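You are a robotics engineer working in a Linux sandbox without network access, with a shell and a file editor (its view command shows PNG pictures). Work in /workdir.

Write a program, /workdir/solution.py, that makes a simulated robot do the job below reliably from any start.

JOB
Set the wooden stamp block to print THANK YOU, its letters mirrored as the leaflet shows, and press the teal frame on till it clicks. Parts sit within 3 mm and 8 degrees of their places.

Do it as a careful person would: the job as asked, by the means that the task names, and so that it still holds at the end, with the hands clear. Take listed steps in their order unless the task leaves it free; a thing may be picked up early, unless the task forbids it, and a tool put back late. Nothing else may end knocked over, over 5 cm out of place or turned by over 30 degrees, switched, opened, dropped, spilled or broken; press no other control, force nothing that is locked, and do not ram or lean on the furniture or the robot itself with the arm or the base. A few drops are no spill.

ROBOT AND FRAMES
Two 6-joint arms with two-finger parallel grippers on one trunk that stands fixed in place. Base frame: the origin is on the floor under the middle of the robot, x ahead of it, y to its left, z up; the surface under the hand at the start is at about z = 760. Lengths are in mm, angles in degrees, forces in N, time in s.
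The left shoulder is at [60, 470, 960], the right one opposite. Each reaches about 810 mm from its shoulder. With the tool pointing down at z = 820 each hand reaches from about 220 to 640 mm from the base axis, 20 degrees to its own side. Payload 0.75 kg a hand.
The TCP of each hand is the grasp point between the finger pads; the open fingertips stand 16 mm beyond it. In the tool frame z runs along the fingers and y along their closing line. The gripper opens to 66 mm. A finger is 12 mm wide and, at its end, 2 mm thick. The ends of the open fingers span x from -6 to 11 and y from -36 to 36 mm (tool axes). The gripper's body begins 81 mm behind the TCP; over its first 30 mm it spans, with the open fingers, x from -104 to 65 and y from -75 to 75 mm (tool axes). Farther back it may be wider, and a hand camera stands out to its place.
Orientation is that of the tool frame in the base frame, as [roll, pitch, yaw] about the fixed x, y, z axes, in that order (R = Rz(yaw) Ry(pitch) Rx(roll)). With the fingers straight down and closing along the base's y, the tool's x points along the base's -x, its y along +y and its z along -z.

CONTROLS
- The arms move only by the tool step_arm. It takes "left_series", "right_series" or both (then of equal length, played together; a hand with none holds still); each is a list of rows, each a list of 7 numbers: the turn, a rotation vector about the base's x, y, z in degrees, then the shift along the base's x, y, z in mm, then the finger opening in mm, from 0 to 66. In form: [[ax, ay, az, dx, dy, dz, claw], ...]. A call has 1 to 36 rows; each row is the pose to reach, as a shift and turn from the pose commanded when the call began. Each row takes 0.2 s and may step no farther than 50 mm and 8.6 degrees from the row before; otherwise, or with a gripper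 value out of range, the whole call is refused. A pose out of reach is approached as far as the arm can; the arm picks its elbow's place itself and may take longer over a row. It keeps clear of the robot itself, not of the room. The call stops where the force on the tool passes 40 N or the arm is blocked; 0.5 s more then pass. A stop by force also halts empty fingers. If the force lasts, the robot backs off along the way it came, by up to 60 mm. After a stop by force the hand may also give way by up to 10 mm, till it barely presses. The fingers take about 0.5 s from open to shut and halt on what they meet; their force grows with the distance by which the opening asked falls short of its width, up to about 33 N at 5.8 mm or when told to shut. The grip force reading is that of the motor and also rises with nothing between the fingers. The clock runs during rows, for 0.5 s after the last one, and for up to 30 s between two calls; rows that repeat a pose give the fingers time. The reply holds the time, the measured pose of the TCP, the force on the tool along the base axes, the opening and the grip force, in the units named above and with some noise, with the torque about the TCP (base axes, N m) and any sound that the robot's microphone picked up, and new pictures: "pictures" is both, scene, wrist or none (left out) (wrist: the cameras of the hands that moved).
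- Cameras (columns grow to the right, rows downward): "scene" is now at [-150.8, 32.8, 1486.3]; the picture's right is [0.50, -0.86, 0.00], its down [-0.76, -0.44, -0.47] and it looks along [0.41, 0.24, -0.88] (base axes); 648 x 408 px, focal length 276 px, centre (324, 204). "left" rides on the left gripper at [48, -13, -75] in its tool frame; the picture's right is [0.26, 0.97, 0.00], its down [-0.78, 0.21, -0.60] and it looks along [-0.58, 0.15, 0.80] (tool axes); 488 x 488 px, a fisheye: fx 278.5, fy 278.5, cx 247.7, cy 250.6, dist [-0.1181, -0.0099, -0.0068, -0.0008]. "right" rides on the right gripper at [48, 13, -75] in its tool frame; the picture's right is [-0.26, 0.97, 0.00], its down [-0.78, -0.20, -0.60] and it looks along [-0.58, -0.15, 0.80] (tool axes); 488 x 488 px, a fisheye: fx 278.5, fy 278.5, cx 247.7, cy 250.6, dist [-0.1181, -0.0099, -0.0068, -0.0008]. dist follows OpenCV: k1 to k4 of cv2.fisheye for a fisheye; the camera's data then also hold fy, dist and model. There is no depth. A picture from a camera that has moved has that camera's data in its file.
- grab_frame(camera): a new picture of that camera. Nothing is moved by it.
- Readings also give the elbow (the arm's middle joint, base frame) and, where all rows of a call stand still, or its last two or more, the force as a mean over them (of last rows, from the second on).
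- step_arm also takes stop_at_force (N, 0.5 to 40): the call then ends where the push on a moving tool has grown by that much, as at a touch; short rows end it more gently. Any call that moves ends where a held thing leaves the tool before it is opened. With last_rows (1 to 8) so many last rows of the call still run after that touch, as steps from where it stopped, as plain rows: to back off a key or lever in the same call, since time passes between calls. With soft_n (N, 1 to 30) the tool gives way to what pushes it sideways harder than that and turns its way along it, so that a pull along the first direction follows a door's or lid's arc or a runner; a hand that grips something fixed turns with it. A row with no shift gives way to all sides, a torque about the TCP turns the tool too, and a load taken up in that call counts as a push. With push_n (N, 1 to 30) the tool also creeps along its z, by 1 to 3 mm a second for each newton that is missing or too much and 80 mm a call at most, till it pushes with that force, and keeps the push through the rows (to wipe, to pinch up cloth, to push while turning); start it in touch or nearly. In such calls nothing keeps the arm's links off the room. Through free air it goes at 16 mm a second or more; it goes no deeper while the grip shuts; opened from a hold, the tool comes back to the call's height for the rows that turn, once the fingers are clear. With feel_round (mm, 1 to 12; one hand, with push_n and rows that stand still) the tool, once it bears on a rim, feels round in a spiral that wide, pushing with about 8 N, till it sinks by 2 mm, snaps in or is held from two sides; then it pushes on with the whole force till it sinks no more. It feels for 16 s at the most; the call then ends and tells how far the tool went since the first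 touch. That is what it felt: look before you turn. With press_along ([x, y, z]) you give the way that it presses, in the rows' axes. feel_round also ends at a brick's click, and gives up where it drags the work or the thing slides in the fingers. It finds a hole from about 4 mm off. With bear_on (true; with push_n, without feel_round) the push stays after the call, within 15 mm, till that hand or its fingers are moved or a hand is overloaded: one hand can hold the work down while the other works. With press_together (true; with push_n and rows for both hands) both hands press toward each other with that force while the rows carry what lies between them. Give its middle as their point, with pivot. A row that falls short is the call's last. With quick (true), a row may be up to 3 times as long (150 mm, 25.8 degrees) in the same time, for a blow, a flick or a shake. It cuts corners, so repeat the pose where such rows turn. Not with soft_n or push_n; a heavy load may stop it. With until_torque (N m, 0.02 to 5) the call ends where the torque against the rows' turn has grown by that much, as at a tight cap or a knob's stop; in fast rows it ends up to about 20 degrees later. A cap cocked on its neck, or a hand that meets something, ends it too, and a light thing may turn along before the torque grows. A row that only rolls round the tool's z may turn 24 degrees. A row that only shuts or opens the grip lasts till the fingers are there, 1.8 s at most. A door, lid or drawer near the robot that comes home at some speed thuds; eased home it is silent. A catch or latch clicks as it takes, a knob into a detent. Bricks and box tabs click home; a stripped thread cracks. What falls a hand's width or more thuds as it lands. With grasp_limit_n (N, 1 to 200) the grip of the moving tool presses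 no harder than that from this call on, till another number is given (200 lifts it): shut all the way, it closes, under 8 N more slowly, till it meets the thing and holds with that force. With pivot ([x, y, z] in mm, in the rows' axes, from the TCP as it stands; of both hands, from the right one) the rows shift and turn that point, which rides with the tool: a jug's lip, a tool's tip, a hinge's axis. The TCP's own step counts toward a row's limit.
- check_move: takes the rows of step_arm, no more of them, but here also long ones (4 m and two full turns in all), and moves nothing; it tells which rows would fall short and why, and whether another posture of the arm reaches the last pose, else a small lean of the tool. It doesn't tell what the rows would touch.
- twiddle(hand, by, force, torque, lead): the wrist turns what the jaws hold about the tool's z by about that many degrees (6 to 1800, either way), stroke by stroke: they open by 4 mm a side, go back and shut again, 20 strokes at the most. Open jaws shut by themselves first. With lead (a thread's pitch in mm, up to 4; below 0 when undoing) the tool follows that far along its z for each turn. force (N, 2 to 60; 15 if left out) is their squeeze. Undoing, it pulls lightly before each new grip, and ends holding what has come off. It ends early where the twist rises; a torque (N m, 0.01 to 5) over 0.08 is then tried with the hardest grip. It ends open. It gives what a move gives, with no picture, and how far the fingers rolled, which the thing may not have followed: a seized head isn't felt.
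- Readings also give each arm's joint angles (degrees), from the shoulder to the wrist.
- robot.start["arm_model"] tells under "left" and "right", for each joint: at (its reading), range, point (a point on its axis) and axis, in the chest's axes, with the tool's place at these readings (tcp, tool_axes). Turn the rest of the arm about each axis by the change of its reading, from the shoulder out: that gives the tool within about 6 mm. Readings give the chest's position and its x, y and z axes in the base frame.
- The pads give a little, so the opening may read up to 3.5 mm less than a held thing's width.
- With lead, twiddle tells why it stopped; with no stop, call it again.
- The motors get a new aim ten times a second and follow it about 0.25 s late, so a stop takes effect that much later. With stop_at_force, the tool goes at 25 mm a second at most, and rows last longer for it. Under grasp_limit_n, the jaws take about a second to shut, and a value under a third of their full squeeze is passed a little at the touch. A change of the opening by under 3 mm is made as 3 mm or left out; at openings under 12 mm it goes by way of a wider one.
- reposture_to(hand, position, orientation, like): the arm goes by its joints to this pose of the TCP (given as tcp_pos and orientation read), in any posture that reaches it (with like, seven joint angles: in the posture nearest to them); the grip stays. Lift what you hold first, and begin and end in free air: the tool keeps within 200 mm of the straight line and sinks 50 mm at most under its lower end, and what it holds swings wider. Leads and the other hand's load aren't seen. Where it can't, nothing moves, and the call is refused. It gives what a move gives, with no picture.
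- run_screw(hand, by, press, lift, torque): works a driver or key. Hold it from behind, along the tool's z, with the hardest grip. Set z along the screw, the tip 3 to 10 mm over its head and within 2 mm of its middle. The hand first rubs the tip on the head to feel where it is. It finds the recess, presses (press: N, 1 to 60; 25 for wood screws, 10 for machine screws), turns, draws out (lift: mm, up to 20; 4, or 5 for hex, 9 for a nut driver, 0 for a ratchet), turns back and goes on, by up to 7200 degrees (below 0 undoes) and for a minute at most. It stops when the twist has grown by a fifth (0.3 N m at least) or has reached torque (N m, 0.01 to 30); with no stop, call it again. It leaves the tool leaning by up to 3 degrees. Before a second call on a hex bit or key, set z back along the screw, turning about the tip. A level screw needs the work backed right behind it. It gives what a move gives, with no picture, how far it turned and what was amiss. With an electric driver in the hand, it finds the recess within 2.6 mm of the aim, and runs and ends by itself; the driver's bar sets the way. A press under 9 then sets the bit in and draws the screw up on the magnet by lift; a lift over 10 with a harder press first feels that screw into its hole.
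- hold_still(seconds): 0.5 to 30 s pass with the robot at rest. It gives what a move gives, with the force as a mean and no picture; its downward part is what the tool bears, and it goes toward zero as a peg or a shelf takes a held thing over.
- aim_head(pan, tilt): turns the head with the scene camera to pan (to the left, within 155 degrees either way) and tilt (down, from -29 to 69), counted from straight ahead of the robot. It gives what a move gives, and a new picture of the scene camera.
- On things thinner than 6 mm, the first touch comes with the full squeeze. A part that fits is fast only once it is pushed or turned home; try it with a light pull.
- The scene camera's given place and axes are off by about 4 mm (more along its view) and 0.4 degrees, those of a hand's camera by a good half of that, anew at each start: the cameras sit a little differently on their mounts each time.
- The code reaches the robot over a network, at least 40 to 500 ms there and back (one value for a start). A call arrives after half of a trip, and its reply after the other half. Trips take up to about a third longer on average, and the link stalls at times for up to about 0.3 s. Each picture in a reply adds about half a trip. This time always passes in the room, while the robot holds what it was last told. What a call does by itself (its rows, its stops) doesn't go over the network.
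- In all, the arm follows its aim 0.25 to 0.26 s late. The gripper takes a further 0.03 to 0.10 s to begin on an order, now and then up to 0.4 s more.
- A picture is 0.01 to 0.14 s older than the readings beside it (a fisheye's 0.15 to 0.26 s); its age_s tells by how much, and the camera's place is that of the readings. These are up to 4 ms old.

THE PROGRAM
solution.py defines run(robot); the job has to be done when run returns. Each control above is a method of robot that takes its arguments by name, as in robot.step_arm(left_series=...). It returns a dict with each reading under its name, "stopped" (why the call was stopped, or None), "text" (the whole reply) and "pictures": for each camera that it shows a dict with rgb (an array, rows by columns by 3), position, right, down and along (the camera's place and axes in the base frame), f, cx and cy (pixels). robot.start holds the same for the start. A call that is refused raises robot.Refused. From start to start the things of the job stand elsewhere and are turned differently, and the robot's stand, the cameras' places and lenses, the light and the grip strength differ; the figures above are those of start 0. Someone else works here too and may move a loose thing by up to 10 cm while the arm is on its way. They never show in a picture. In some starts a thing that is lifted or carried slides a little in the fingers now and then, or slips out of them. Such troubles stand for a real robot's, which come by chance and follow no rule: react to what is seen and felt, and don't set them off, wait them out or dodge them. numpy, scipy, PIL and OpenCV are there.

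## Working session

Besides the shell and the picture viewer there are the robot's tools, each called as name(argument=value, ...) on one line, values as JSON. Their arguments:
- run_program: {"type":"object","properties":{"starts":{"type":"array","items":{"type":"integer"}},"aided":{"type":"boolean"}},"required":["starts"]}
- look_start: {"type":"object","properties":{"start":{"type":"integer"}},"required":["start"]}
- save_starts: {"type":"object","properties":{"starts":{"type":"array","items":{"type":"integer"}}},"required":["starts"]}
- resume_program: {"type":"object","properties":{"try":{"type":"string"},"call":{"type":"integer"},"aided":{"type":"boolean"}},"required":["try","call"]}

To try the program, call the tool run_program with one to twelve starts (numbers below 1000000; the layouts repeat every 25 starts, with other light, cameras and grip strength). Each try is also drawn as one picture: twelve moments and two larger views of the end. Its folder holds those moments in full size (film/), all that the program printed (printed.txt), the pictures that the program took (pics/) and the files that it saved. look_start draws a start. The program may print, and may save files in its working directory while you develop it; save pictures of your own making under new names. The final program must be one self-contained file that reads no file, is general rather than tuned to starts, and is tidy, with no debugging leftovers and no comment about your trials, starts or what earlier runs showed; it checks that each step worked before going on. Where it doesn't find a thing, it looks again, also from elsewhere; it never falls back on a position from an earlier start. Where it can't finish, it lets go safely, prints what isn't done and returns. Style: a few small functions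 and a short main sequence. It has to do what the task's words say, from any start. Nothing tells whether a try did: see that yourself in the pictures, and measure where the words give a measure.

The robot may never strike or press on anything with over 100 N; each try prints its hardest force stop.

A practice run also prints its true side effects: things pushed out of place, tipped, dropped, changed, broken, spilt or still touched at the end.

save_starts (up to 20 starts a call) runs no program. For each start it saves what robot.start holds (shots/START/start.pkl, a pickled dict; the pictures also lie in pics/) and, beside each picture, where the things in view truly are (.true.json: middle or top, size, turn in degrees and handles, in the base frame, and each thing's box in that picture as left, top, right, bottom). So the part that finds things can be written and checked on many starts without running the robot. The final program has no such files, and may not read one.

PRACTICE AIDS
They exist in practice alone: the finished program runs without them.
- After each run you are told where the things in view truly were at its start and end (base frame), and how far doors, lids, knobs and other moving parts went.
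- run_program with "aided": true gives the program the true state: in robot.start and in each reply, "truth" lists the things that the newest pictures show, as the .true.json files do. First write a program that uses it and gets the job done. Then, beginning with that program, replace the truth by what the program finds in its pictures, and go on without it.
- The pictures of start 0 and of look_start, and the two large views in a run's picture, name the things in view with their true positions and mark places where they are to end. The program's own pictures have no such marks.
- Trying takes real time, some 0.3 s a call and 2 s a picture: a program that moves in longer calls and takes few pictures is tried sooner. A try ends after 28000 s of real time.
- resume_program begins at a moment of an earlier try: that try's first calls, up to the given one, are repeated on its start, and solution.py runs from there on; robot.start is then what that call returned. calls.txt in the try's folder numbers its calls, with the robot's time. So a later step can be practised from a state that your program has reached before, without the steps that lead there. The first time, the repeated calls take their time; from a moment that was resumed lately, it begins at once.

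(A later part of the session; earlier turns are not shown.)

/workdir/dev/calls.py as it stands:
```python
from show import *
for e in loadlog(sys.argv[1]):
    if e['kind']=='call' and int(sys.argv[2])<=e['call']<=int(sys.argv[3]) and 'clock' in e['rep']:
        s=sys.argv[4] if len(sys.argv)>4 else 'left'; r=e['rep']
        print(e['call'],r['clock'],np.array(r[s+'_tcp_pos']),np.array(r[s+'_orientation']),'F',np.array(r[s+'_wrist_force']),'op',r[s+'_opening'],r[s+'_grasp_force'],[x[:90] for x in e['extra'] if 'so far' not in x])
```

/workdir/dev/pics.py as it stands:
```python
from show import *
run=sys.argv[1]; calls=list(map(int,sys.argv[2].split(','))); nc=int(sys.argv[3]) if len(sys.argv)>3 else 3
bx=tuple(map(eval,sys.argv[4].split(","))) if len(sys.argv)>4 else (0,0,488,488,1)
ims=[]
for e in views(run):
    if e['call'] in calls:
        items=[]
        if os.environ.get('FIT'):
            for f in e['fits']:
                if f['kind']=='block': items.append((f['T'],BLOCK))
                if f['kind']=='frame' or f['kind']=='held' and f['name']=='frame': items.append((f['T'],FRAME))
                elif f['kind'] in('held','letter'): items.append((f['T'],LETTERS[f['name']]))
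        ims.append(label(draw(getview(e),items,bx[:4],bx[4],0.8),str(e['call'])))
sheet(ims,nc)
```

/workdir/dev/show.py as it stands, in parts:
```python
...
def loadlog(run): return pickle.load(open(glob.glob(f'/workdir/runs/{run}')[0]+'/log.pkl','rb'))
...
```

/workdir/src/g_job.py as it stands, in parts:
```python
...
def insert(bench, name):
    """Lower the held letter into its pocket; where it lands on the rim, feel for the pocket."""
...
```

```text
Mishap: a move was refused: row 1 steps farther than a row can; nothing moved.
Mishap: a move was refused: row 1 steps farther than a row can; nothing moved.
Mishap: a move was refused: row 1 steps farther than a row can; nothing moved.
Mishap: a move was refused: row 1 steps farther than a row can; nothing moved.
Mishap: a move was refused: row 1 steps farther than a row can; nothing moved.
Mishap: a move was refused: row 1 steps farther than a row can; nothing moved.
Mishap: a move was refused: row 1 steps farther than a row can; nothing moved.
Mishap: a move was refused: row 1 steps farther than a row can; nothing moved.
Not done: these letters are not set: O U
Not done: the frame is not pressed on.
cpu 11

start 121: the program ran to its end; ended at 712 s after 420 calls; force stops 0; side effects: none; picture: runs/027_start121/film.png
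truly, at the start (base frame, mm): wooden stamp block middle [436.0, 110.0, 772.0], turned -35.0 degrees; letter a block middle [475.0, -69.0, 776.0], turned -91.0 degrees; letter h block middle [474.0, -117.0, 776.0], turned -91.0 degrees; letter k block middle [473.0, -165.0, 776.0], turned -91.0 degrees; letter n block middle [471.0, -213.0, 776.0], turned -91.0 degrees; letter o block middle [425.0, -68.0, 776.0], turned -91.0 degrees; letter t block middle [424.0, -116.0, 776.0], turned -91.0 degrees; letter u block middle [423.0, -164.0, 776.0], turned -91.0 degrees; letter y block middle [421.0, -212.0, 776.0], turned -91.0 degrees; teal keeper frame middle [427.0, 307.0, 772.0], turned -151.0 degrees; green type tray middle [448.0, -141.0, 765.0], turned -91.0 degrees; scalloped lunch box front wall middle [363.0, -552.0, 913.0], turned to 71.9 degrees (shut 0.0, open 90.0); scalloped lunch box left front flap middle [456.0, -579.0, 900.0], turned to 82.5 degrees (shut 0.0, open 90.0); scalloped lunch box right front flap middle [272.0, -587.0, 899.0], turned to 82.6 degrees (shut 0.0, open 90.0); scalloped lunch box middle [365.0, -603.0, 820.0], turned -178.0 degrees; rubber stamp middle [605.0, -495.0, 799.0], turned -82.0 degrees
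truly, at the end (base frame, mm): wooden stamp block middle [428.0, 109.0, 772.0], turned -38.0 degrees; letter a block middle [444.0, 129.0, 790.0], turned -39.0 degrees; letter h block middle [460.0, 116.0, 790.0], turned -38.0 degrees; letter k block middle [411.0, 155.0, 790.0], turned -37.0 degrees; letter n block middle [427.0, 142.0, 790.0], turned -38.0 degrees; letter o block middle [412.0, 88.0, 790.0], turned -38.0 degrees; letter t block middle [477.0, 103.0, 790.0], turned -38.0 degrees; letter u block middle [396.0, 101.0, 790.0], turned -37.0 degrees; letter y block middle [429.0, 75.0, 790.0], turned -37.0 degrees; teal keeper frame middle [428.0, 109.0, 788.0], turned 142.0 degrees; green type tray middle [448.0, -141.0, 765.0], turned -91.0 degrees; scalloped lunch box front wall middle [363.0, -552.0, 913.0], turned to 71.9 degrees (shut 0.0, open 90.0); scalloped lunch box right front flap middle [272.0, -587.0, 899.0], turned to 82.6 degrees (shut 0.0, open 90.0); scalloped lunch box middle [365.0, -603.0, 820.0], turned -178.0 degrees; scalloped lunch box right wall middle [265.0, -629.0, 845.0], turned to 69.4 degrees (shut 0.0, open 90.0); rubber stamp middle [605.0, -495.0, 799.0], turned -82.0 degrees
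truly, parts that move: scalloped lunch box front wall turns from 0 (shut) to 90 (open) degrees: 71.9 at the start, 71.9 to 71.9 on the way, 71.9 at the end; scalloped lunch box left front flap turns from 0 (shut) to 90 (open) degrees: 82.5 at the start, 82.5 to 82.5 on the way, 82.5 at the end; scalloped lunch box right front flap turns from 0 (shut) to 90 (open) degrees: 82.6 at the start, 82.6 to 82.6 on the way, 82.6 at the end; scalloped lunch box right wall turns from 0 (shut) to 90 (open) degrees: 69.4 at the start, 69.4 to 69.4 on the way, 69.4 at the end; scalloped lunch box left wall turns from 0 (shut) to 90 (open) degrees: 69 at the start, 69 to 69 on the way, 69 at the end
Mishap: the left arm was stopped: stopped in row 23 (left hand): the held thing left the tool; the commanded pose is now the measured one.
The frame has clicked home.
cpu 11

start 122: the program ran to its end; ended at 649 s after 380 calls; force stops 0; side effects: none; picture: runs/027_start122/film.png
truly, at the start (base frame, mm): wooden stamp block middle [481.0, 151.0, 772.0], turned 161.0 degrees; letter a block middle [470.0, 22.0, 776.0], turned -90.0 degrees; letter h block middle [470.0, -26.0, 776.0], turned -90.0 degrees; letter k block middle [470.0, -74.0, 776.0], turned -90.0 degrees; letter n block middle [470.0, -122.0, 776.0], turned -90.0 degrees; letter o block middle [420.0, 22.0, 776.0], turned -90.0 degrees; letter t block middle [420.0, -26.0, 776.0], turned -90.0 degrees; letter u block middle [420.0, -74.0, 776.0], turned -90.0 degrees; letter y block middle [420.0, -122.0, 776.0], turned -90.0 degrees; teal keeper frame middle [385.0, 364.0, 770.0], turned 77.0 degrees; scalloped lunch box front wall middle [363.0, -452.0, 913.0], turned to 71.9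 degrees (shut 0.0, open 90.0); scalloped lunch box right front flap middle [272.0, -487.0, 899.0], turned to 82.6 degrees (shut 0.0, open 90.0); green type tray middle [445.0, -50.0, 765.0], turned -90.0 degrees; scalloped lunch box left front flap middle [456.0, -479.0, 900.0], turned to 82.5 degrees (shut 0.0, open 90.0); scalloped lunch box middle [365.0, -503.0, 820.0], turned -178.0 degrees; scalloped lunch box right wall middle [265.0, -529.0, 845.0], turned to 69.4 degrees (shut 0.0, open 90.0)
truly, at the end (base frame, mm): wooden stamp block middle [484.0, 149.0, 772.0], turned 161.0 degrees; letter a block middle [493.0, 174.0, 790.0], turned -19.0 degrees; letter h block middle [513.0, 167.0, 790.0], turned -19.0 degrees; letter k block middle [453.0, 188.0, 790.0], turned -19.0 degrees; letter n block middle [473.0, 181.0, 790.0], turned -19.0 degrees; letter o block middle [476.0, 125.0, 790.0], turned -19.0 degrees; letter t block middle [532.0, 160.0, 790.0], turned -19.0 degrees; letter u block middle [456.0, 132.0, 790.0], turned -18.0 degrees; letter y block middle [496.0, 118.0, 790.0], turned -19.0 degrees; teal keeper frame middle [484.0, 149.0, 788.0], turned 161.0 degrees; scalloped lunch box front wall middle [363.0, -452.0, 913.0], turned to 71.9 degrees (shut 0.0, open 90.0); scalloped lunch box right front flap middle [272.0, -487.0, 899.0], turned to 82.6 degrees (shut 0.0, open 90.0); scalloped lunch box middle [365.0, -503.0, 820.0], turned -178.0 degrees; scalloped lunch box right wall middle [265.0, -529.0, 845.0], turned to 69.4 degrees (shut 0.0, open 90.0); scalloped lunch box left wall middle [468.0, -521.0, 845.0], turned to 69.0 degrees (shut 0.0, open 90.0); green type tray middle [445.0, -50.0, 765.0], turned -90.0 degrees
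truly, parts that move: scalloped lunch box front wall turns from 0 (shut) to 90 (open) degrees: 71.9 at the start, 71.9 to 71.9 on the way, 71.9 at the end; scalloped lunch box right front flap turns from 0 (shut) to 90 (open) degrees: 82.6 at the start, 82.6 to 82.6 on the way, 82.6 at the end; scalloped lunch box left front flap turns from 0 (shut) to 90 (open) degrees: 82.5 at the start, 82.5 to 82.5 on the way, 82.5 at the end; scalloped lunch box right wall turns from 0 (shut) to 90 (open) degrees: 69.4 at the start, 69.4 to 69.4 on the way, 69.4 at the end; scalloped lunch box left wall turns from 0 (shut) to 90 (open) degrees: 69 at the start, 69 to 69 on the way, 69 at the end
The frame has clicked home.
cpu 13

start 124: the program ran to its end; ended at 700 s after 408 calls; force stops 0; side effects: none; picture: runs/027_start124/film.png
truly, at the start (base frame, mm): wooden stamp block middle [479.0, 176.0, 772.0], turned -129.0 degrees; letter a block middle [472.0, 19.0, 776.0], turned -90.0 degrees; letter h block middle [473.0, -29.0, 776.0], turned -90.0 degrees; letter k block middle [473.0, -77.0, 776.0], turned -90.0 degrees; letter n block middle [473.0, -125.0, 776.0], turned -90.0 degrees; letter o block middle [422.0, 19.0, 776.0], turned -90.0 degrees; letter t block middle [423.0, -29.0, 776.0], turned -90.0 degrees; letter u block middle [423.0, -77.0, 776.0], turned -90.0 degrees; letter y block middle [423.0, -125.0, 776.0], turned -90.0 degrees; teal keeper frame middle [370.0, 403.0, 770.0], turned 7.0 degrees; green type tray middle [448.0, -53.0, 765.0], turned -90.0 degrees; scalloped lunch box front wall middle [363.0, -452.0, 913.0], turned to 71.9 degrees (shut 0.0, open 90.0); scalloped lunch box right front flap middle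 [272.0, -487.0, 899.0], turned to 82.6 degrees (shut 0.0, open 90.0); scalloped lunch box left front flap middle [456.0, -479.0, 900.0], turned to 82.5 degrees (shut 0.0, open 90.0); scalloped lunch box middle [365.0, -503.0, 820.0], turned -178.0 degrees; scalloped lunch box right wall middle [265.0, -529.0, 845.0], turned to 69.4 degrees (shut 0.0, open 90.0)
truly, at the end (base frame, mm): wooden stamp block middle [475.0, 180.0, 772.0], turned -129.0 degrees; letter a block middle [495.0, 164.0, 790.0], turned -129.0 degrees; letter h block middle [482.0, 148.0, 790.0], turned -129.0 degrees; letter k block middle [521.0, 197.0, 790.0], turned -129.0 degrees; letter n block middle [508.0, 181.0, 790.0], turned -129.0 degrees; letter o block middle [454.0, 196.0, 790.0], turned -129.0 degrees; letter t block middle [469.0, 132.0, 790.0], turned -129.0 degrees; letter u block middle [467.0, 213.0, 790.0], turned -129.0 degrees; letter y block middle [441.0, 180.0, 790.0], turned -129.0 degrees; teal keeper frame middle [475.0, 180.0, 788.0], turned -129.0 degrees; scalloped lunch box front wall middle [363.0, -452.0, 913.0], turned to 71.9 degrees (shut 0.0, open 90.0); scalloped lunch box right front flap middle [272.0, -487.0, 899.0], turned to 82.6 degrees (shut 0.0, open 90.0); scalloped lunch box middle [365.0, -503.0, 820.0], turned -178.0 degrees; scalloped lunch box right wall middle [265.0, -529.0, 845.0], turned to 69.4 degrees (shut 0.0, open 90.0); scalloped lunch box left wall middle [468.0, -521.0, 845.0], turned to 69.0 degrees (shut 0.0, open 90.0); green type tray middle [448.0, -53.0, 765.0], turned -90.0 degrees
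truly, parts that move: scalloped lunch box front wall turns from 0 (shut) to 90 (open) degrees: 71.9 at the start, 71.9 to 71.9 on the way, 71.9 at the end; scalloped lunch box right front flap turns from 0 (shut) to 90 (open) degrees: 82.6 at the start, 82.6 to 82.6 on the way, 82.6 at the end; scalloped lunch box left front flap turns from 0 (shut) to 90 (open) degrees: 82.5 at the start, 82.5 to 82.5 on the way, 82.5 at the end; scalloped lunch box right wall turns from 0 (shut) to 90 (open) degrees: 69.4 at the start, 69.4 to 69.4 on the way, 69.4 at the end; scalloped lunch box left wall turns from 0 (shut) to 90 (open) degrees: 69 at the start, 69 to 69 on the way, 69 at the end
The frame has clicked home.
cpu 14

start 200: the program ran to its end; ended at 693 s after 384 calls; force stops 0; side effects: none; picture: runs/027_start200/film.png
truly, at the start (base frame, mm): wooden stamp block middle [437.0, 171.0, 772.0], turned -90.0 degrees; letter a block middle [470.0, 22.0, 776.0], turned -90.0 degrees; letter h block middle [470.0, -26.0, 776.0], turned -90.0 degrees; letter k block middle [470.0, -74.0, 776.0], turned -90.0 degrees; letter n block middle [470.0, -122.0, 776.0], turned -90.0 degrees; letter o block middle [420.0, 22.0, 776.0], turned -90.0 degrees; letter t block middle [420.0, -26.0, 776.0], turned -90.0 degrees; letter u block middle [420.0, -74.0, 776.0], turned -90.0 degrees; letter y block middle [420.0, -122.0, 776.0], turned -90.0 degrees; teal keeper frame middle [369.0, 420.0, 770.0], turned 148.0 degrees; green type tray middle [445.0, -50.0, 765.0], turned -90.0 degrees; scalloped lunch box front wall middle [363.0, -452.0, 913.0], turned to 71.9 degrees (shut 0.0, open 90.0); scalloped lunch box right front flap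 middle [272.0, -487.0, 899.0], turned to 82.6 degrees (shut 0.0, open 90.0); scalloped lunch box middle [365.0, -503.0, 820.0], turned -178.0 degrees; rubber stamp middle [605.0, -395.0, 799.0], turned -82.0 degrees; scalloped lunch box right wall middle [265.0, -529.0, 845.0], turned to 69.4 degrees (shut 0.0, open 90.0)
truly, at the end (base frame, mm): wooden stamp block middle [436.0, 167.0, 772.0], turned -90.0 degrees; letter a block middle [462.0, 167.0, 790.0], turned -90.0 degrees; letter k block middle [462.0, 209.0, 790.0], turned -90.0 degrees; letter n block middle [462.0, 188.0, 790.0], turned -90.0 degrees; letter o block middle [410.0, 167.0, 790.0], turned -90.0 degrees; letter t block middle [462.0, 125.0, 790.0], turned -90.0 degrees; letter u block middle [410.0, 188.0, 790.0], turned -90.0 degrees; letter y block middle [410.0, 146.0, 790.0], turned -90.0 degrees; teal keeper frame middle [436.0, 167.0, 788.0], turned 90.0 degrees; scalloped lunch box front wall middle [363.0, -452.0, 913.0], turned to 71.9 degrees (shut 0.0, open 90.0); scalloped lunch box right front flap middle [272.0, -487.0, 899.0], turned to 82.6 degrees (shut 0.0, open 90.0); scalloped lunch box middle [365.0, -503.0, 820.0], turned -178.0 degrees; scalloped lunch box right wall middle [265.0, -529.0, 845.0], turned to 69.4 degrees (shut 0.0, open 90.0); scalloped lunch box left wall middle [468.0, -521.0, 845.0], turned to 69.0 degrees (shut 0.0, open 90.0); green type tray middle [445.0, -50.0, 765.0], turned -90.0 degrees; rubber stamp middle [605.0, -395.0, 799.0], turned -82.0 degrees
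truly, parts that move: scalloped lunch box front wall turns from 0 (shut) to 90 (open) degrees: 71.9 at the start, 71.9 to 71.9 on the way, 71.9 at the end; scalloped lunch box right front flap turns from 0 (shut) to 90 (open) degrees: 82.6 at the start, 82.6 to 82.6 on the way, 82.6 at the end; scalloped lunch box right wall turns from 0 (shut) to 90 (open) degrees: 69.4 at the start, 69.4 to 69.4 on the way, 69.4 at the end; scalloped lunch box left front flap turns from 0 (shut) to 90 (open) degrees: 82.5 at the start, 82.5 to 82.5 on the way, 82.5 at the end; scalloped lunch box left wall turns from 0 (shut) to 90 (open) degrees: 69 at the start, 69 to 69 on the way, 69 at the end; scalloped lunch box back wall turns from 0 (shut) to 90 (open) degrees: 57.3 at the start, 57.3 to 57.3 on the way, 57.3 at the end
Mishap: H was not where it had been.
The frame has clicked home.
cpu 12

start 201: the program ran to its end; ended at 811 s after 423 calls; force stops 0; side effects: none; picture: runs/027_start201/film.png
truly, at the start (base frame, mm): wooden stamp block middle [396.0, 110.0, 772.0], turned -8.0 degrees; letter a block middle [470.0, -28.0, 776.0], turned -90.0 degrees; letter h block middle [470.0, -76.0, 776.0], turned -90.0 degrees; letter k block middle [470.0, -124.0, 776.0], turned -90.0 degrees; letter n block middle [470.0, -172.0, 776.0], turned -90.0 degrees; letter o block middle [420.0, -28.0, 776.0], turned -90.0 degrees; letter t block middle [420.0, -76.0, 776.0], turned -90.0 degrees; letter u block middle [420.0, -124.0, 776.0], turned -90.0 degrees; letter y block middle [420.0, -172.0, 776.0], turned -90.0 degrees; teal keeper frame middle [399.0, 288.0, 770.0], turned -8.0 degrees; scalloped lunch box front wall middle [363.0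, -502.0, 913.0], turned to 71.9 degrees (shut 0.0, open 90.0); green type tray middle [445.0, -100.0, 765.0], turned -90.0 degrees; scalloped lunch box right front flap middle [272.0, -537.0, 899.0], turned to 82.6 degrees (shut 0.0, open 90.0); scalloped lunch box left front flap middle [456.0, -529.0, 900.0], turned to 82.5 degrees (shut 0.0, open 90.0); scalloped lunch box right wall middle [265.0, -579.0, 845.0], turned to 69.4 degrees (shut 0.0, open 90.0); scalloped lunch box left wall middle [468.0, -571.0, 845.0], turned to 69.0 degrees (shut 0.0, open 90.0)
truly, at the end (base frame, mm): wooden stamp block middle [400.0, 111.0, 772.0], turned -10.0 degrees; letter a block middle [405.0, 136.0, 790.0], turned -10.0 degrees; letter h block middle [425.0, 132.0, 790.0], turned -10.0 degrees; letter k block middle [363.0, 143.0, 790.0], turned -10.0 degrees; letter n block middle [384.0, 140.0, 790.0], turned -10.0 degrees; letter o block middle [395.0, 85.0, 790.0], turned -10.0 degrees; letter t block middle [446.0, 129.0, 790.0], turned -10.0 degrees; letter u block middle [375.0, 89.0, 790.0], turned -10.0 degrees; letter y block middle [416.0, 81.0, 790.0], turned -10.0 degrees; teal keeper frame middle [400.0, 111.0, 788.0], turned -10.0 degrees; scalloped lunch box front wall middle [363.0, -502.0, 913.0], turned to 71.9 degrees (shut 0.0, open 90.0); scalloped lunch box right front flap middle [272.0, -537.0, 899.0], turned to 82.6 degrees (shut 0.0, open 90.0); green type tray middle [445.0, -100.0, 765.0], turned -90.0 degrees; scalloped lunch box left front flap middle [456.0, -529.0, 900.0], turned to 82.5 degrees (shut 0.0, open 90.0); scalloped lunch box middle [365.0, -553.0, 820.0], turned -178.0 degrees; scalloped lunch box right wall middle [265.0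, -579.0, 845.0], turned to 69.4 degrees (shut 0.0, open 90.0)
truly, parts that move: scalloped lunch box front wall turns from 0 (shut) to 90 (open) degrees: 71.9 at the start, 71.9 to 71.9 on the way, 71.9 at the end; scalloped lunch box right front flap turns from 0 (shut) to 90 (open) degrees: 82.6 at the start, 82.6 to 82.6 on the way, 82.6 at the end; scalloped lunch box left front flap turns from 0 (shut) to 90 (open) degrees: 82.5 at the start, 82.5 to 82.5 on the way, 82.5 at the end; scalloped lunch box right wall turns from 0 (shut) to 90 (open) degrees: 69.4 at the start, 69.4 to 69.4 on the way, 69.4 at the end; scalloped lunch box left wall turns from 0 (shut) to 90 (open) degrees: 69 at the start, 69 to 69 on the way, 69 at the end
Mishap: N was not where it had been.
The frame has clicked home.
cpu 12

start 202: the program ran to its end; ended at 900 s after 408 calls; force stops 0; side effects: none; picture: runs/027_start202/film.png
truly, at the start (base frame, mm): wooden stamp block middle [444.0, 159.0, 772.0], turned 19.0 degrees; letter a block middle [470.0, 22.0, 776.0], turned -90.0 degrees; letter h block middle [470.0, -26.0, 776.0], turned -90.0 degrees; letter k block middle [470.0, -74.0, 776.0], turned -90.0 degrees; letter n block middle [470.0, -122.0, 776.0], turned -90.0 degrees; letter o block middle [420.0, 22.0, 776.0], turned -90.0 degrees; letter t block middle [420.0, -26.0, 776.0], turned -90.0 degrees; letter u block middle [420.0, -74.0, 776.0], turned -90.0 degrees; letter y block middle [420.0, -122.0, 776.0], turned -90.0 degrees; teal keeper frame middle [476.0, 348.0, 773.0], turned 129.0 degrees; green type tray middle [445.0, -50.0, 765.0], turned -90.0 degrees; scalloped lunch box front wall middle [363.0,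 -452.0, 913.0], turned to 71.9 degrees (shut 0.0, open 90.0); lid stamp leaflet middle [767.0, 276.0, 896.0], turned -89.0 degrees; scalloped lunch box right front flap middle [272.0, -487.0, 899.0], turned to 82.6 degrees (shut 0.0, open 90.0); scalloped lunch box left front flap middle [456.0, -479.0, 900.0], turned to 82.5 degrees (shut 0.0, open 90.0)
truly, at the end (base frame, mm): wooden stamp block middle [442.0, 160.0, 772.0], turned 16.0 degrees; letter a block middle [434.0, 185.0, 790.0], turned 16.0 degrees; letter h block middle [454.0, 191.0, 790.0], turned 16.0 degrees; letter k block middle [394.0, 173.0, 790.0], turned 16.0 degrees; letter n block middle [414.0, 179.0, 790.0], turned 16.0 degrees; letter o block middle [449.0, 135.0, 790.0], turned 16.0 degrees; letter t block middle [474.0, 197.0, 790.0], turned 16.0 degrees; letter u block middle [428.0, 130.0, 790.0], turned 16.0 degrees; letter y block middle [469.0, 141.0, 790.0], turned 16.0 degrees; teal keeper frame middle [442.0, 160.0, 788.0], turned -164.0 degrees; scalloped lunch box front wall middle [363.0, -452.0, 913.0], turned to 71.9 degrees (shut 0.0, open 90.0); scalloped lunch box right front flap middle [272.0, -487.0, 899.0], turned to 82.6 degrees (shut 0.0, open 90.0); scalloped lunch box middle [365.0, -503.0, 820.0], turned -178.0 degrees; scalloped lunch box right wall middle [265.0, -529.0, 845.0], turned to 69.4 degrees (shut 0.0, open 90.0); scalloped lunch box left wall middle [468.0, -521.0, 845.0], turned to 69.0 degrees (shut 0.0, open 90.0); green type tray middle [445.0, -50.0, 765.0], turned -90.0 degrees
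truly, parts that move: scalloped lunch box front wall turns from 0 (shut) to 90 (open) degrees: 71.9 at the start, 71.9 to 71.9 on the way, 71.9 at the end; scalloped lunch box right front flap turns from 0 (shut) to 90 (open) degrees: 82.6 at the start, 82.6 to 82.6 on the way, 82.6 at the end; scalloped lunch box left front flap turns from 0 (shut) to 90 (open) degrees: 82.5 at the start, 82.5 to 82.5 on the way, 82.5 at the end; scalloped lunch box right wall turns from 0 (shut) to 90 (open) degrees: 69.4 at the start, 69.4 to 69.4 on the way, 69.4 at the end; scalloped lunch box left wall turns from 0 (shut) to 90 (open) degrees: 69 at the start, 69 to 69 on the way, 69 at the end
Mishap: T was not where it had been.
The frame has clicked home.
cpu 12

start 203: the program ran to its end; ended at 765 s after 437 calls; force stops 0; side effects: none; picture: runs/027_start203/film.png
truly, at the start (base frame, mm): wooden stamp block middle [454.0, 162.0, 772.0], turned 155.0 degrees; letter a block middle [470.0, -28.0, 776.0], turned -90.0 degrees; letter h block middle [470.0, -76.0, 776.0], turned -90.0 degrees; letter k block middle [470.0, -124.0, 776.0], turned -90.0 degrees; letter n block middle [470.0, -172.0, 776.0], turned -90.0 degrees; letter o block middle [420.0, -28.0, 776.0], turned -90.0 degrees; letter t block middle [420.0, -76.0, 776.0], turned -90.0 degrees; letter u block middle [420.0, -124.0, 776.0], turned -90.0 degrees; letter y block middle [420.0, -172.0, 776.0], turned -90.0 degrees; teal keeper frame middle [379.0, 322.0, 770.0], turned -111.0 degrees; green type tray middle [445.0, -100.0, 765.0], turned -90.0 degrees; scalloped lunch box front wall middle [363.0, -502.0, 913.0], turned to 71.9 degrees (shut 0.0, open 90.0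); scalloped lunch box left front flap middle [457.0, -529.0, 900.0], turned to 82.5 degrees (shut 0.0, open 90.0); scalloped lunch box right front flap middle [272.0, -537.0, 899.0], turned to 82.6 degrees (shut 0.0, open 90.0); rubber stamp middle [605.0, -445.0, 799.0], turned -82.0 degrees; scalloped lunch box middle [365.0, -553.0, 820.0], turned -178.0 degrees
truly, at the end (base frame, mm): wooden stamp block middle [454.0, 160.0, 772.0], turned 154.0 degrees; letter a block middle [466.0, 183.0, 790.0], turned -25.0 degrees; letter h block middle [484.0, 174.0, 790.0], turned -25.0 degrees; letter k block middle [427.0, 201.0, 790.0], turned -26.0 degrees; letter n block middle [447.0, 192.0, 790.0], turned -26.0 degrees; letter o block middle [443.0, 136.0, 790.0], turned -25.0 degrees; letter t block middle [503.0, 165.0, 790.0], turned -25.0 degrees; letter u block middle [424.0, 146.0, 790.0], turned -26.0 degrees; letter y block middle [462.0, 127.0, 790.0], turned -25.0 degrees; teal keeper frame middle [454.0, 160.0, 788.0], turned -26.0 degrees; scalloped lunch box front wall middle [363.0, -502.0, 913.0], turned to 71.9 degrees (shut 0.0, open 90.0); scalloped lunch box right front flap middle [272.0, -537.0, 899.0], turned to 82.6 degrees (shut 0.0, open 90.0); green type tray middle [445.0, -100.0, 765.0], turned -90.0 degrees; scalloped lunch box left front flap middle [457.0, -529.0, 900.0], turned to 82.5 degrees (shut 0.0, open 90.0); scalloped lunch box middle [365.0, -553.0, 820.0], turned -178.0 degrees; scalloped lunch box right wall middle [265.0, -579.0, 845.0], turned to 69.4 degrees (shut 0.0, open 90.0)
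truly, parts that move: scalloped lunch box front wall turns from 0 (shut) to 90 (open) degrees: 71.9 at the start, 71.9 to 71.9 on the way, 71.9 at the end; scalloped lunch box left front flap turns from 0 (shut) to 90 (open) degrees: 82.5 at the start, 82.5 to 82.5 on the way, 82.5 at the end; scalloped lunch box right front flap turns from 0 (shut) to 90 (open) degrees: 82.6 at the start, 82.6 to 82.6 on the way, 82.6 at the end; scalloped lunch box right wall turns from 0 (shut) to 90 (open) degrees: 69.4 at the start, 69.4 to 69.4 on the way, 69.4 at the end; scalloped lunch box left wall turns from 0 (shut) to 90 (open) degrees: 69 at the start, 69 to 69 on the way, 69 at the end
Mishap: T was not where it had been.
The frame has clicked home.
cpu 12

start 204: the program ran to its end; ended at 937 s after 475 calls; force stops 0; side effects: none; picture: runs/027_start204/film.png
truly, at the start (base frame, mm): wooden stamp block middle [498.0, 175.0, 772.0], turned 35.0 degrees; letter a block middle [471.0, 21.0, 776.0], turned -94.0 degrees; letter h block middle [468.0, -27.0, 776.0], turned -94.0 degrees; letter k block middle [465.0, -75.0, 776.0], turned -94.0 degrees; letter n block middle [462.0, -123.0, 776.0], turned -94.0 degrees; letter o block middle [421.0, 24.0, 776.0], turned -94.0 degrees; letter t block middle [418.0, -24.0, 776.0], turned -94.0 degrees; letter u block middle [415.0, -72.0, 776.0], turned -94.0 degrees; letter y block middle [412.0, -120.0, 776.0], turned -94.0 degrees; teal keeper frame middle [471.0, 368.0, 773.0], turned -64.0 degrees; green type tray middle [441.0, -49.0, 765.0], turned -94.0 degrees; scalloped lunch box front wall middle [363.0, -452.0, 913.0], turned to 71.9 degrees (shut 0.0, open 90.0); scalloped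 lunch box right front flap middle [272.0, -487.0, 899.0], turned to 82.6 degrees (shut 0.0, open 90.0); scalloped lunch box left front flap middle [457.0, -479.0, 900.0], turned to 82.5 degrees (shut 0.0, open 90.0); scalloped lunch box middle [365.0, -503.0, 820.0], turned -178.0 degrees
truly, at the end (base frame, mm): wooden stamp block middle [501.0, 172.0, 772.0], turned 34.0 degrees; letter a block middle [486.0, 194.0, 790.0], turned 34.0 degrees; letter h block middle [503.0, 206.0, 790.0], turned 34.0 degrees; letter k block middle [451.0, 170.0, 790.0], turned 34.0 degrees; letter n block middle [469.0, 182.0, 790.0], turned 34.0 degrees; letter o block middle [515.0, 151.0, 790.0], turned 34.0 degrees; letter t block middle [520.0, 218.0, 790.0], turned 34.0 degrees; letter u block middle [498.0, 139.0, 790.0], turned 34.0 degrees; letter y block middle [533.0, 163.0, 790.0], turned 34.0 degrees; teal keeper frame middle [501.0, 172.0, 788.0], turned 34.0 degrees; scalloped lunch box front wall middle [363.0, -452.0, 913.0], turned to 71.9 degrees (shut 0.0, open 90.0); scalloped lunch box right front flap middle [272.0, -487.0, 899.0], turned to 82.6 degrees (shut 0.0, open 90.0); scalloped lunch box middle [365.0, -503.0, 820.0], turned -178.0 degrees; scalloped lunch box right wall middle [265.0, -529.0, 845.0], turned to 69.4 degrees (shut 0.0, open 90.0); scalloped lunch box left wall middle [468.0, -521.0, 845.0], turned to 69.0 degrees (shut 0.0, open 90.0); green type tray middle [442.0, -49.0, 765.0], turned -94.0 degrees
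truly, parts that move: scalloped lunch box front wall turns from 0 (shut) to 90 (open) degrees: 71.9 at the start, 71.9 to 71.9 on the way, 71.9 at the end; scalloped lunch box right front flap turns from 0 (shut) to 90 (open) degrees: 82.6 at the start, 82.6 to 82.6 on the way, 82.6 at the end; scalloped lunch box left front flap turns from 0 (shut) to 90 (open) degrees: 82.5 at the start, 82.5 to 82.5 on the way, 82.5 at the end; scalloped lunch box right wall turns from 0 (shut) to 90 (open) degrees: 69.4 at the start, 69.4 to 69.4 on the way, 69.4 at the end; scalloped lunch box left wall turns from 0 (shut) to 90 (open) degrees: 69 at the start, 69 to 69 on the way, 69 at the end
Mishap: A was not where it had been.
The frame has clicked home.
cpu 16

start 205: the program ran to its end; ended at 1728 s after 810 calls; force stops 0; side effects: none; picture: runs/027_start205/film.png
truly, at the start (base frame, mm): wooden stamp block middle [408.0, 168.0, 772.0], turned 66.0 degrees; letter a block middle [470.0, 22.0, 776.0], turned -90.0 degrees; letter h block middle [470.0, -26.0, 776.0], turned -90.0 degrees; letter k block middle [470.0, -74.0, 776.0], turned -90.0 degrees; letter n block middle [470.0, -122.0, 776.0], turned -90.0 degrees; letter o block middle [420.0, 22.0, 776.0], turned -90.0 degrees; letter t block middle [420.0, -26.0, 776.0], turned -90.0 degrees; letter u block middle [420.0, -74.0, 776.0], turned -90.0 degrees; letter y block middle [420.0, -122.0, 776.0], turned -90.0 degrees; teal keeper frame middle [464.0, 351.0, 772.0], turned 86.0 degrees; green type tray middle [445.0, -50.0, 765.0], turned -90.0 degrees; scalloped lunch box front wall middle [363.0, -452.0, 913.0], turned to 71.9 degrees (shut 0.0, open 90.0); scalloped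 lunch box right front flap middle [272.0, -487.0, 899.0], turned to 82.6 degrees (shut 0.0, open 90.0); scalloped lunch box left front flap middle [457.0, -479.0, 900.0], turned to 82.5 degrees (shut 0.0, open 90.0); scalloped lunch box middle [365.0, -503.0, 820.0], turned -178.0 degrees; scalloped lunch box right wall middle [265.0, -529.0, 845.0], turned to 69.4 degrees (shut 0.0, open 90.0)
truly, at the end (base frame, mm): wooden stamp block middle [412.0, 170.0, 772.0], turned 65.0 degrees; letter a block middle [436.0, 159.0, 790.0], turned -115.0 degrees; letter h block middle [427.0, 139.0, 790.0], turned -115.0 degrees; letter k block middle [454.0, 196.0, 790.0], turned -115.0 degrees; letter n block middle [445.0, 178.0, 790.0], turned -115.0 degrees; letter o block middle [389.0, 181.0, 790.0], turned -115.0 degrees; letter t block middle [418.0, 121.0, 790.0], turned -116.0 degrees; letter u block middle [398.0, 200.0, 790.0], turned -116.0 degrees; letter y block middle [380.0, 162.0, 790.0], turned -114.0 degrees; teal keeper frame middle [436.0, 264.0, 791.0], turned 74.0 degrees; green type tray middle [445.0, -50.0, 765.0], turned -90.0 degrees; scalloped lunch box front wall middle [363.0, -452.0, 913.0], turned to 71.9 degrees (shut 0.0, open 90.0); scalloped lunch box right front flap middle [272.0, -487.0, 899.0], turned to 82.6 degrees (shut 0.0, open 90.0)
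truly, parts that move: scalloped lunch box front wall turns from 0 (shut) to 90 (open) degrees: 71.9 at the start, 71.9 to 71.9 on the way, 71.9 at the end; scalloped lunch box right front flap turns from 0 (shut) to 90 (open) degrees: 82.6 at the start, 82.6 to 82.6 on the way, 82.6 at the end; scalloped lunch box left front flap turns from 0 (shut) to 90 (open) degrees: 82.5 at the start, 82.5 to 82.5 on the way, 82.5 at the end; scalloped lunch box right wall turns from 0 (shut) to 90 (open) degrees: 69.4 at the start, 69.4 to 69.4 on the way, 69.4 at the end; scalloped lunch box left wall turns from 0 (shut) to 90 (open) degrees: 69 at the start, 69 to 69 on the way, 69 at the end
Mishap: the left arm was stopped: stopped in row 9 (left hand): the held thing left the tool; the commanded pose is now the measured one.
Mishap: frame was not where it had been.
Mishap: frame was not where it had been.
Mishap: frame is not in the fingers.
Mishap: frame was not where it had been.
Mishap: the block is nowhere to be seen.
Mishap: the block is nowhere to be seen.
Mishap: the block is nowhere to be seen.
Mishap: the block is nowhere to be seen.
Mishap: the block is nowhere to be seen.
Mishap: the block is nowhere to be seen.
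Mishap: the block is nowhere to be seen.
Mishap: the block is nowhere to be seen.
Mishap: T does not sit in its pocket.
Mishap: K does not sit in its pocket.
Mishap: the letter K is nowhere to be seen.
Mishap: the letter K is nowhere to be seen.
Mishap: the letter K is nowhere to be seen.
Mishap: the letter K is nowhere to be seen.
Mishap: the letter K is nowhere to be seen.
Not done: these letters are not set: K
Not done: the frame is not pressed on.
cpu 35
```

```bash
cd /workdir; python3 dev/show.py 027_start120 trouble,follow,letter,extra 322 337 | cut -c1-170 | head -30; python3 dev/calls.py 027_start120 326 337 left; tail -4 runs/027_start120/calls.txt | cut -c1-300
```

```text
322 trouble text=a move was refused: row 1 steps farther than a row can; nothing moved
323 trouble text=a move was refused: row 1 steps farther than a row can; nothing moved
324 trouble text=a move was refused: row 1 steps farther than a row can; nothing moved
325 trouble text=a move was refused: row 1 steps farther than a row can; nothing moved
326 trouble text=a move was refused: row 1 steps farther than a row can; nothing moved
327 trouble text=a move was refused: row 1 steps farther than a row can; nothing moved
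328 trouble text=a move was refused: row 1 steps farther than a row can; nothing moved
329 trouble text=a move was refused: row 1 steps farther than a row can; nothing moved
330 trouble text=a move was refused: row 1 steps farther than a row can; nothing moved
331 trouble text=a move was refused: row 1 steps farther than a row can; nothing moved
332 trouble text=a move was refused: row 1 steps farther than a row can; nothing moved
333 trouble text=a move was refused: row 1 steps farther than a row can; nothing moved
334 trouble text=a move was refused: row 1 steps farther than a row can; nothing moved
335 trouble text=a move was refused: row 1 steps farther than a row can; nothing moved
336 trouble text=a move was refused: row 1 steps farther than a row can; nothing moved
310 622.5 s grab_frame
311 624.2 s step_arm
312 625.3 s step_arm
313 627.0 s step_arm
```

```bash
cd /workdir; python3 dev/show.py 027_start205 trouble | cut -c1-100|head -8;  python3 dev/show.py 027_start121 trouble; python3 dev/show.py 027_start119 trouble | cut -c1-100
```

```text
372 trouble text=the left arm was stopped: stopped in row 9 (left hand): the held thing left the too
380 trouble text=frame was not where it had been
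386 trouble text=frame was not where it had been
393 trouble text=frame is not in the fingers
398 trouble text=frame was not where it had been
422 trouble text=the block is nowhere to be seen
447 trouble text=the block is nowhere to be seen
472 trouble text=the block is nowhere to be seen
369 trouble text=the left arm was stopped: stopped in row 23 (left hand): the held thing left the tool; the commanded pose is now the measured one
64 trouble text=T does not go into its pocket
91 trouble text=T has slid in the fingers
140 trouble text=T does not go into its pocket
502 trouble text=the left arm was stopped: stopped in row 4 (left hand): the force on the tool passe
```

```bash
cd /workdir; python3 dev/show.py 027_start120 trouble,follow,letter,extra 300 314 | cut -c1-170 | head -30; python3 dev/calls.py 027_start120 303 313 left; python3 - <<'E'
import sys; sys.path.insert(0,'/workdir/dev')
from show import *
for e in loadlog('027_start120'):
    if e['kind']=='follow' and 303<=e['call']<=314: print(e['call'],'c',e['c'],'q',e['q'],'\n   lag',e['lag'][0],e['lag'][1])
E
```

```text
302 left 6 miss [ -4.4   3.7  -5.8] dq [ -0.0  -2.6  -1.7   0.0   4.3  -0.1]
304 left 1 miss [ -1.7   1.5  -2.5] dq [ -0.0  -0.7  -0.7   0.0   1.4  -0.0]
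305 left 35 miss [  2.2   4.8  -5.1] dq [ 16.3   8.1 -16.1   0.7   6.8 -108.0]
306 left 3 miss [ -0.2   2.8  -3.1] dq [  0.0   3.1  -7.1   1.2   5.8  -1.3]
308 letter name=O score=0.99 share=0.85 T=[423.3  28.7 763.6  -0.2   1.0  86.5]
309 left 4 miss [  1.1   0.8  -1.0] dq [ -0.5   3.1  -1.5   1.1  -0.5   0.8]
310 letter name=O score=0.98 share=0.83 T=[423.8  29.0 763.0   0.2  -0.9 -92.3]
311 left 3 miss [  1.7  -0.5   0.8] dq [ -0.0   1.6   0.3   0.4  -1.7   1.2]
312 left 1 miss [  1.3   0.0   0.5] dq [  0.0   0.2  -0.2   0.2   0.5  -0.4]
314 trouble text=a move was refused: row 1 steps farther than a row can; nothing moved
304 609.1 [510.3 161.3 835.5] [176.2  -0.4 -151.1] F [ -3.1   1.5  -7.8] op 28.4 0.0 []
305 617.1 [424.1  27.5 832.3] [179.1  -1.5  85.9] F [-18.9  24.2  -0.2] op 28.4 0.1 []
306 618.5 [421.9  25.4 834.3] [179.9  -1.6  85.0] F [-20.0  25.1  -0.3] op 28.4 0.1 []
307 620.2 [421.7  25.0 834.4] [179.9  -1.6  85.0] F [-14.0  18.3   0.4] op 34.2 0.0 []
309 622.3 [424.3  26.3 810.1] [-179.4  -1.6  86.4] F [-18.7  21.9   2.7] op 34.2 0.1 []
311 624.2 [424.9  25.0 793.3] [-179.5  -1.3  88.0] F [  3.5  -4.3   5.3] op 34.2 0.1 []
312 625.3 [424.5  25.5 793.0] [-179.3  -1.5  88.0] F [ -6.5   9.1   1.6] op 34.2 0.1 []
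313 627.0 [424.5  25.4 792.8] [-179.4  -1.4  88.0] F [  6.6  -9.2   6.9] op 14.2 32.8 []
304 c [ 34.6  47.3  52.2  -0.7  78.9  63.7] q [ 34.9  49.8  54.3  -1.3  79.5  64.0] 
   lag [ -0.9  -2.4  -2.0   0.1  -0.9   0.3] [ -0.5   0.4  -1.5   0.3  -0.5   0.5]
305 c [ 50.7  58.3  36.2  -0.3  85.8 -43.7] q [ 51.1  54.8  45.3  -1.7  80.4 -42.7] 
   lag [ -0.8  -1.8  -5.5   0.7   2.0  -0.4] [ -0.5   2.0  -5.0   0.9   2.4  -0.1]
306 c [ 50.7  59.9  32.7   0.3  88.7 -44.4] q [ 51.2  55.5  43.6  -1.2  82.1 -43.6] 
   lag [ -0.9  -1.3  -8.2   1.0   4.1  -0.6] [ -0.5   3.2  -7.7   1.2   4.5  -0.3]
309 c [ 49.9  61.8  33.8   1.1  85.8 -43.1] q [ 50.8  57.9  43.6  -0.7  80.2 -42.7] 
   lag [ -0.9  -1.2  -9.0   1.2   4.9  -0.6] [ -0.5   3.6  -8.5   1.5   5.3  -0.4]
311 c [ 49.9  63.0  35.4   1.2  83.4 -41.9] q [ 50.8  59.2  44.1  -0.5  78.0 -41.1] 
   lag [ -0.9  -1.1  -9.1   1.4   5.1  -0.8] [ -0.5   3.7  -8.6   1.6   5.5  -0.6]
312 c [ 49.9  63.1  34.8   1.3  84.0 -42.3] q [ 50.8  59.4  43.9  -0.5  78.3 -41.1] 
   lag [ -0.9  -1.1  -9.1   1.5   5.2  -1.0] [ -0.5   3.7  -8.6   1.7   5.6  -0.8]
```

```bash
cd /workdir; python3 dev/show.py 027_start205 trouble,frame,block,held,end,extra 360 402 | cut -c1-150; echo; python3 dev/show.py 027_start121 trouble,frame,block,held,end,extra 360 385 | cut -c1-150
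```

```text
361 block share=0.78 T=[414.4 171.5 784.9   0.1  -0.6 -113.2]
365 frame share=0.9 T=[465.5 351.5 772.0   2.1  -3.3 -92.6]
367 frame share=0.87 T=[463.3 353.7 771.7   0.4   0.1 -92.3]
372 ['stopped in row 9 (left hand): the held thing left the tool; the commanded pose is now the measured one']
372 trouble text=the left arm was stopped: stopped in row 9 (left hand): the held thing left the tool; the commanded pose is now the measured one
377 frame share=0.55 T=[418.5 228.7 806.5 -20.6 -11.1 -104.1]
380 frame share=0.65 T=[428.4 230.0 808.6 -21.2 -13.8 -103.9]
380 trouble text=frame was not where it had been
383 frame share=0.62 T=[425.5 223.4 811.9 -21.4 -13.9 -104.2]
386 frame share=0.66 T=[428.3 229.2 810.0 -21.3 -14.0 -104.0]
386 trouble text=frame was not where it had been
389 frame share=0.64 T=[426.0 224.1 812.0 -21.4 -14.0 -104.3]
391 frame share=0.66 T=[428.7 228.8 810.0 -21.2 -13.8 -104.1]
393 trouble text=frame is not in the fingers
398 frame share=0.91 T=[437.0 263.0 795.0 -20.4 -13.2 -103.8]
398 trouble text=frame was not where it had been
401 block share=0.21 T=[413.3 170.6 799.5   5.2   8.2 -110.8]

363 frame share=0.92 T=[426.4 307.7 774.7  -1.2  -1.1  32.6]
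365 frame share=0.89 T=[425.9 309.2 774.9   0.1   0.0  32.9]
369 ['stopped in row 23 (left hand): the held thing left the tool; the commanded pose is now the measured one']
369 trouble text=the left arm was stopped: stopped in row 23 (left hand): the held thing left the tool; the commanded pose is now the measured one
374 frame share=0.92 T=[418.5 119.8 808.8   0.1   1.7 -33.6]
376 frame share=0.9 T=[420.1 119.2 809.6   0.2   1.5 -33.5]
```

```bash
cd /workdir; cat dev/lib.py; python3 - <<'E'
import sys; sys.path.insert(0,'/workdir/dev')
from show import *
L=loadlog('027_start120')
for e in L:
    if e['kind']=='follow' and 285<=e['call']<=305: print(e['call'],e['side'],'c',e['c'],'q',e['q'],'c-q',e['c']-e['q'])
for e in L:
    if e['kind']=='call' and 304<=e['call']<=313 and e['name']=='step_arm': print(e['call'],e['rep']['left_joint angles'],e['extra'])
E
```

```text
import glob,pickle,json,sys,os,time
for _f in sorted(glob.glob('/workdir/src/[a-z]_*.py')): exec(compile(open(_f).read(),_f,'exec'))
from scipy.optimize import least_squares
np.set_printoptions(precision=2, suppress=True, linewidth=170)
def wr(f,im): cv2.imwrite(f,np.ascontiguousarray(np.clip(im,0,255).astype(np.uint8)[:,:,::-1]))
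def loadpic(path):
    d=json.load(open(path.replace('.png','.json'))); d={k:(np.array(v) if isinstance(v,list) else v) for k,v in d.items()}
    d['rgb']=cv2.imread(path)[:,:,::-1].copy(); return d
def draw(view,items,box=None,s=2,gamma=1.0):
    x0,y0,x1,y1=box or (0,0,view.rgb.shape[1],view.rgb.shape[0])
    im=255*(view.rgb/255)**gamma; im[...,2]+=view.hidden*40
    M=np.array([[s,0,(-x0+.5)*s-.5],[0,s,(-y0+.5)*s-.5]],float)
    im=np.clip(cv2.warpAffine(im,M,((x1-x0)*s,(y1-y0)*s),flags=cv2.INTER_CUBIC),0,255).astype(np.uint8)
    for T,E in items:
        uv=seen_outline(view,T,E)[0]
        for u in uv@M[:,:2].T+M[:,2]: cv2.circle(im,(int(u[0]*16),int(u[1]*16)),16,(0,255,0),-1,cv2.LINE_AA,4)
    return im
def sheet(ims,nc,f='/tmp/a.png'):
    ims=list(ims); h=max(i.shape[0] for i in ims); w=max(i.shape[1] for i in ims)
    ims=[cv2.copyMakeBorder(np.ascontiguousarray(i),0,h-i.shape[0],0,w-i.shape[1],0) for i in ims]
    while len(ims)%nc: ims.append(ims[0]*0)
    wr(f,np.vstack([np.hstack(ims[i:i+nc]) for i in range(0,len(ims),nc)]))
def six(T): return np.r_[T[:3,3],turn_of(T)]
def label(im,t):
    im=np.ascontiguousarray(im); cv2.putText(im,t,(3,14),0,0.5,(0,0,0),3); cv2.putText(im,t,(3,14),0,0.5,(255,255,0),1); return im
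def truth(st):
    T={}
    for f in ('scene','left','right'): T.update({t['name']:t for t in json.load(open(f'/workdir/shots/{st}/pics/000_{f}.true.json'))['things']})
    return T
class Fake:
    def __init__(s,st): s.start=pickle.load(open(f'/workdir/shots/{st}/start.pkl','rb'))
def handview(pic,T,mount,op):
    v=View(pic); v.camera=T@mount
    for part in hand_parts(op): v.hidden=np.maximum(v.hidden,v.outline_mask(put(T,part),3))
    return v
286 left c [ 60.9  53.4  57.0   0.5  71.3 -31.0] q [ 61.6  53.2  57.6  -0.0  71.4 -31.4] c-q [ -0.7   0.3  -0.6   0.5  -0.1   0.4]
288 left c [ 60.9  47.3  54.2   0.5  77.9 -31.0] q [ 61.7  49.8  55.7   0.1  77.4 -31.5] c-q [ -0.8  -2.5  -1.4   0.4   0.5   0.5]
289 left c [ 60.9  46.6  53.3   0.5  79.9 -31.0] q [ 61.7  48.9  55.0   0.1  79.2 -31.4] c-q [ -0.8  -2.3  -1.7   0.3   0.7   0.5]
290 left c [ 34.9  50.3  49.5  -0.8  81.2  65.4] q [ 35.6  49.9  51.3  -0.8  81.0  64.4] c-q [ -0.7   0.4  -1.8   0.0   0.1   1.0]
291 left c [ 35.5  50.5  49.3  -0.9  80.5  65.7] q [ 35.9  50.5  50.5  -1.0  81.1  64.8] c-q [ -0.4  -0.0  -1.2   0.1  -0.5   0.9]
293 left c [ 34.9  47.4  53.7  -1.3  76.5  65.9] q [ 35.7  49.5  55.0  -1.3  76.5  65.1] c-q [ -0.8  -2.1  -1.3   0.0  -0.0   0.8]
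294 left c [ 34.9  50.6  54.2  -1.4  75.2  65.9] q [ 35.7  50.0  55.3  -1.3  75.4  65.4] c-q [ -0.7   0.5  -1.1  -0.1  -0.2   0.5]
295 left c [ 35.3  50.7  54.2  -1.5  75.1  65.7] q [ 35.8  50.2  55.7  -1.6  75.0  65.4] c-q [ -0.5   0.5  -1.5   0.1   0.0   0.3]
297 left c [ 34.9  51.8  52.6  -1.4  76.4  65.4] q [ 35.7  51.0  55.1  -1.6  75.9  65.2] c-q [ -0.9   0.8  -2.5   0.2   0.5   0.2]
298 left c [ 34.9  53.0  52.8  -1.3  74.6  65.2] q [ 35.6  52.4  54.3  -1.4  74.8  65.0] c-q [ -0.7   0.7  -1.6   0.0  -0.2   0.2]
302 left c [ 34.6  47.6  53.1  -0.7  76.8  63.8] q [ 34.9  50.4  54.8  -1.4  77.9  64.1] c-q [ -0.3  -2.8  -1.7   0.6  -1.1  -0.4]
304 left c [ 34.6  47.3  52.2  -0.7  78.9  63.7] q [ 34.9  49.8  54.3  -1.3  79.5  64.0] c-q [ -0.3  -2.5  -2.1   0.6  -0.6  -0.3]
305 left c [ 50.7  58.3  36.2  -0.3  85.8 -43.7] q [ 51.1  54.8  45.3  -1.7  80.4 -42.7] c-q [ -0.4   3.6  -9.1   1.5   5.3  -1.0]
304 [34.9, 49.8, 0.0, 54.4, -1.3, 79.4, 64.0] []
305 [51.1, 54.7, 0.0, 45.4, -1.7, 80.4, -42.7] []
306 [51.3, 55.4, 0.0, 43.6, -1.3, 82.1, -43.6] []
307 [51.3, 55.5, 0.0, 43.5, -1.2, 82.1, -43.6] []
309 [50.8, 57.9, 0.0, 43.5, -0.7, 80.2, -42.7] []
311 [50.8, 59.3, 0.0, 43.9, -0.5, 78.1, -41.2] []
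312 [50.8, 59.4, 0.0, 43.9, -0.5, 78.3, -41.2] []
313 [50.8, 59.4, 0.0, 44.0, -0.5, 78.2, -41.1] []
```

```bash
cd /workdir; FIT=1 python3 dev/pics.py 027_start205 377,380,391,398,401 3 0,0,488,488,1
```

```text
(no output)
```

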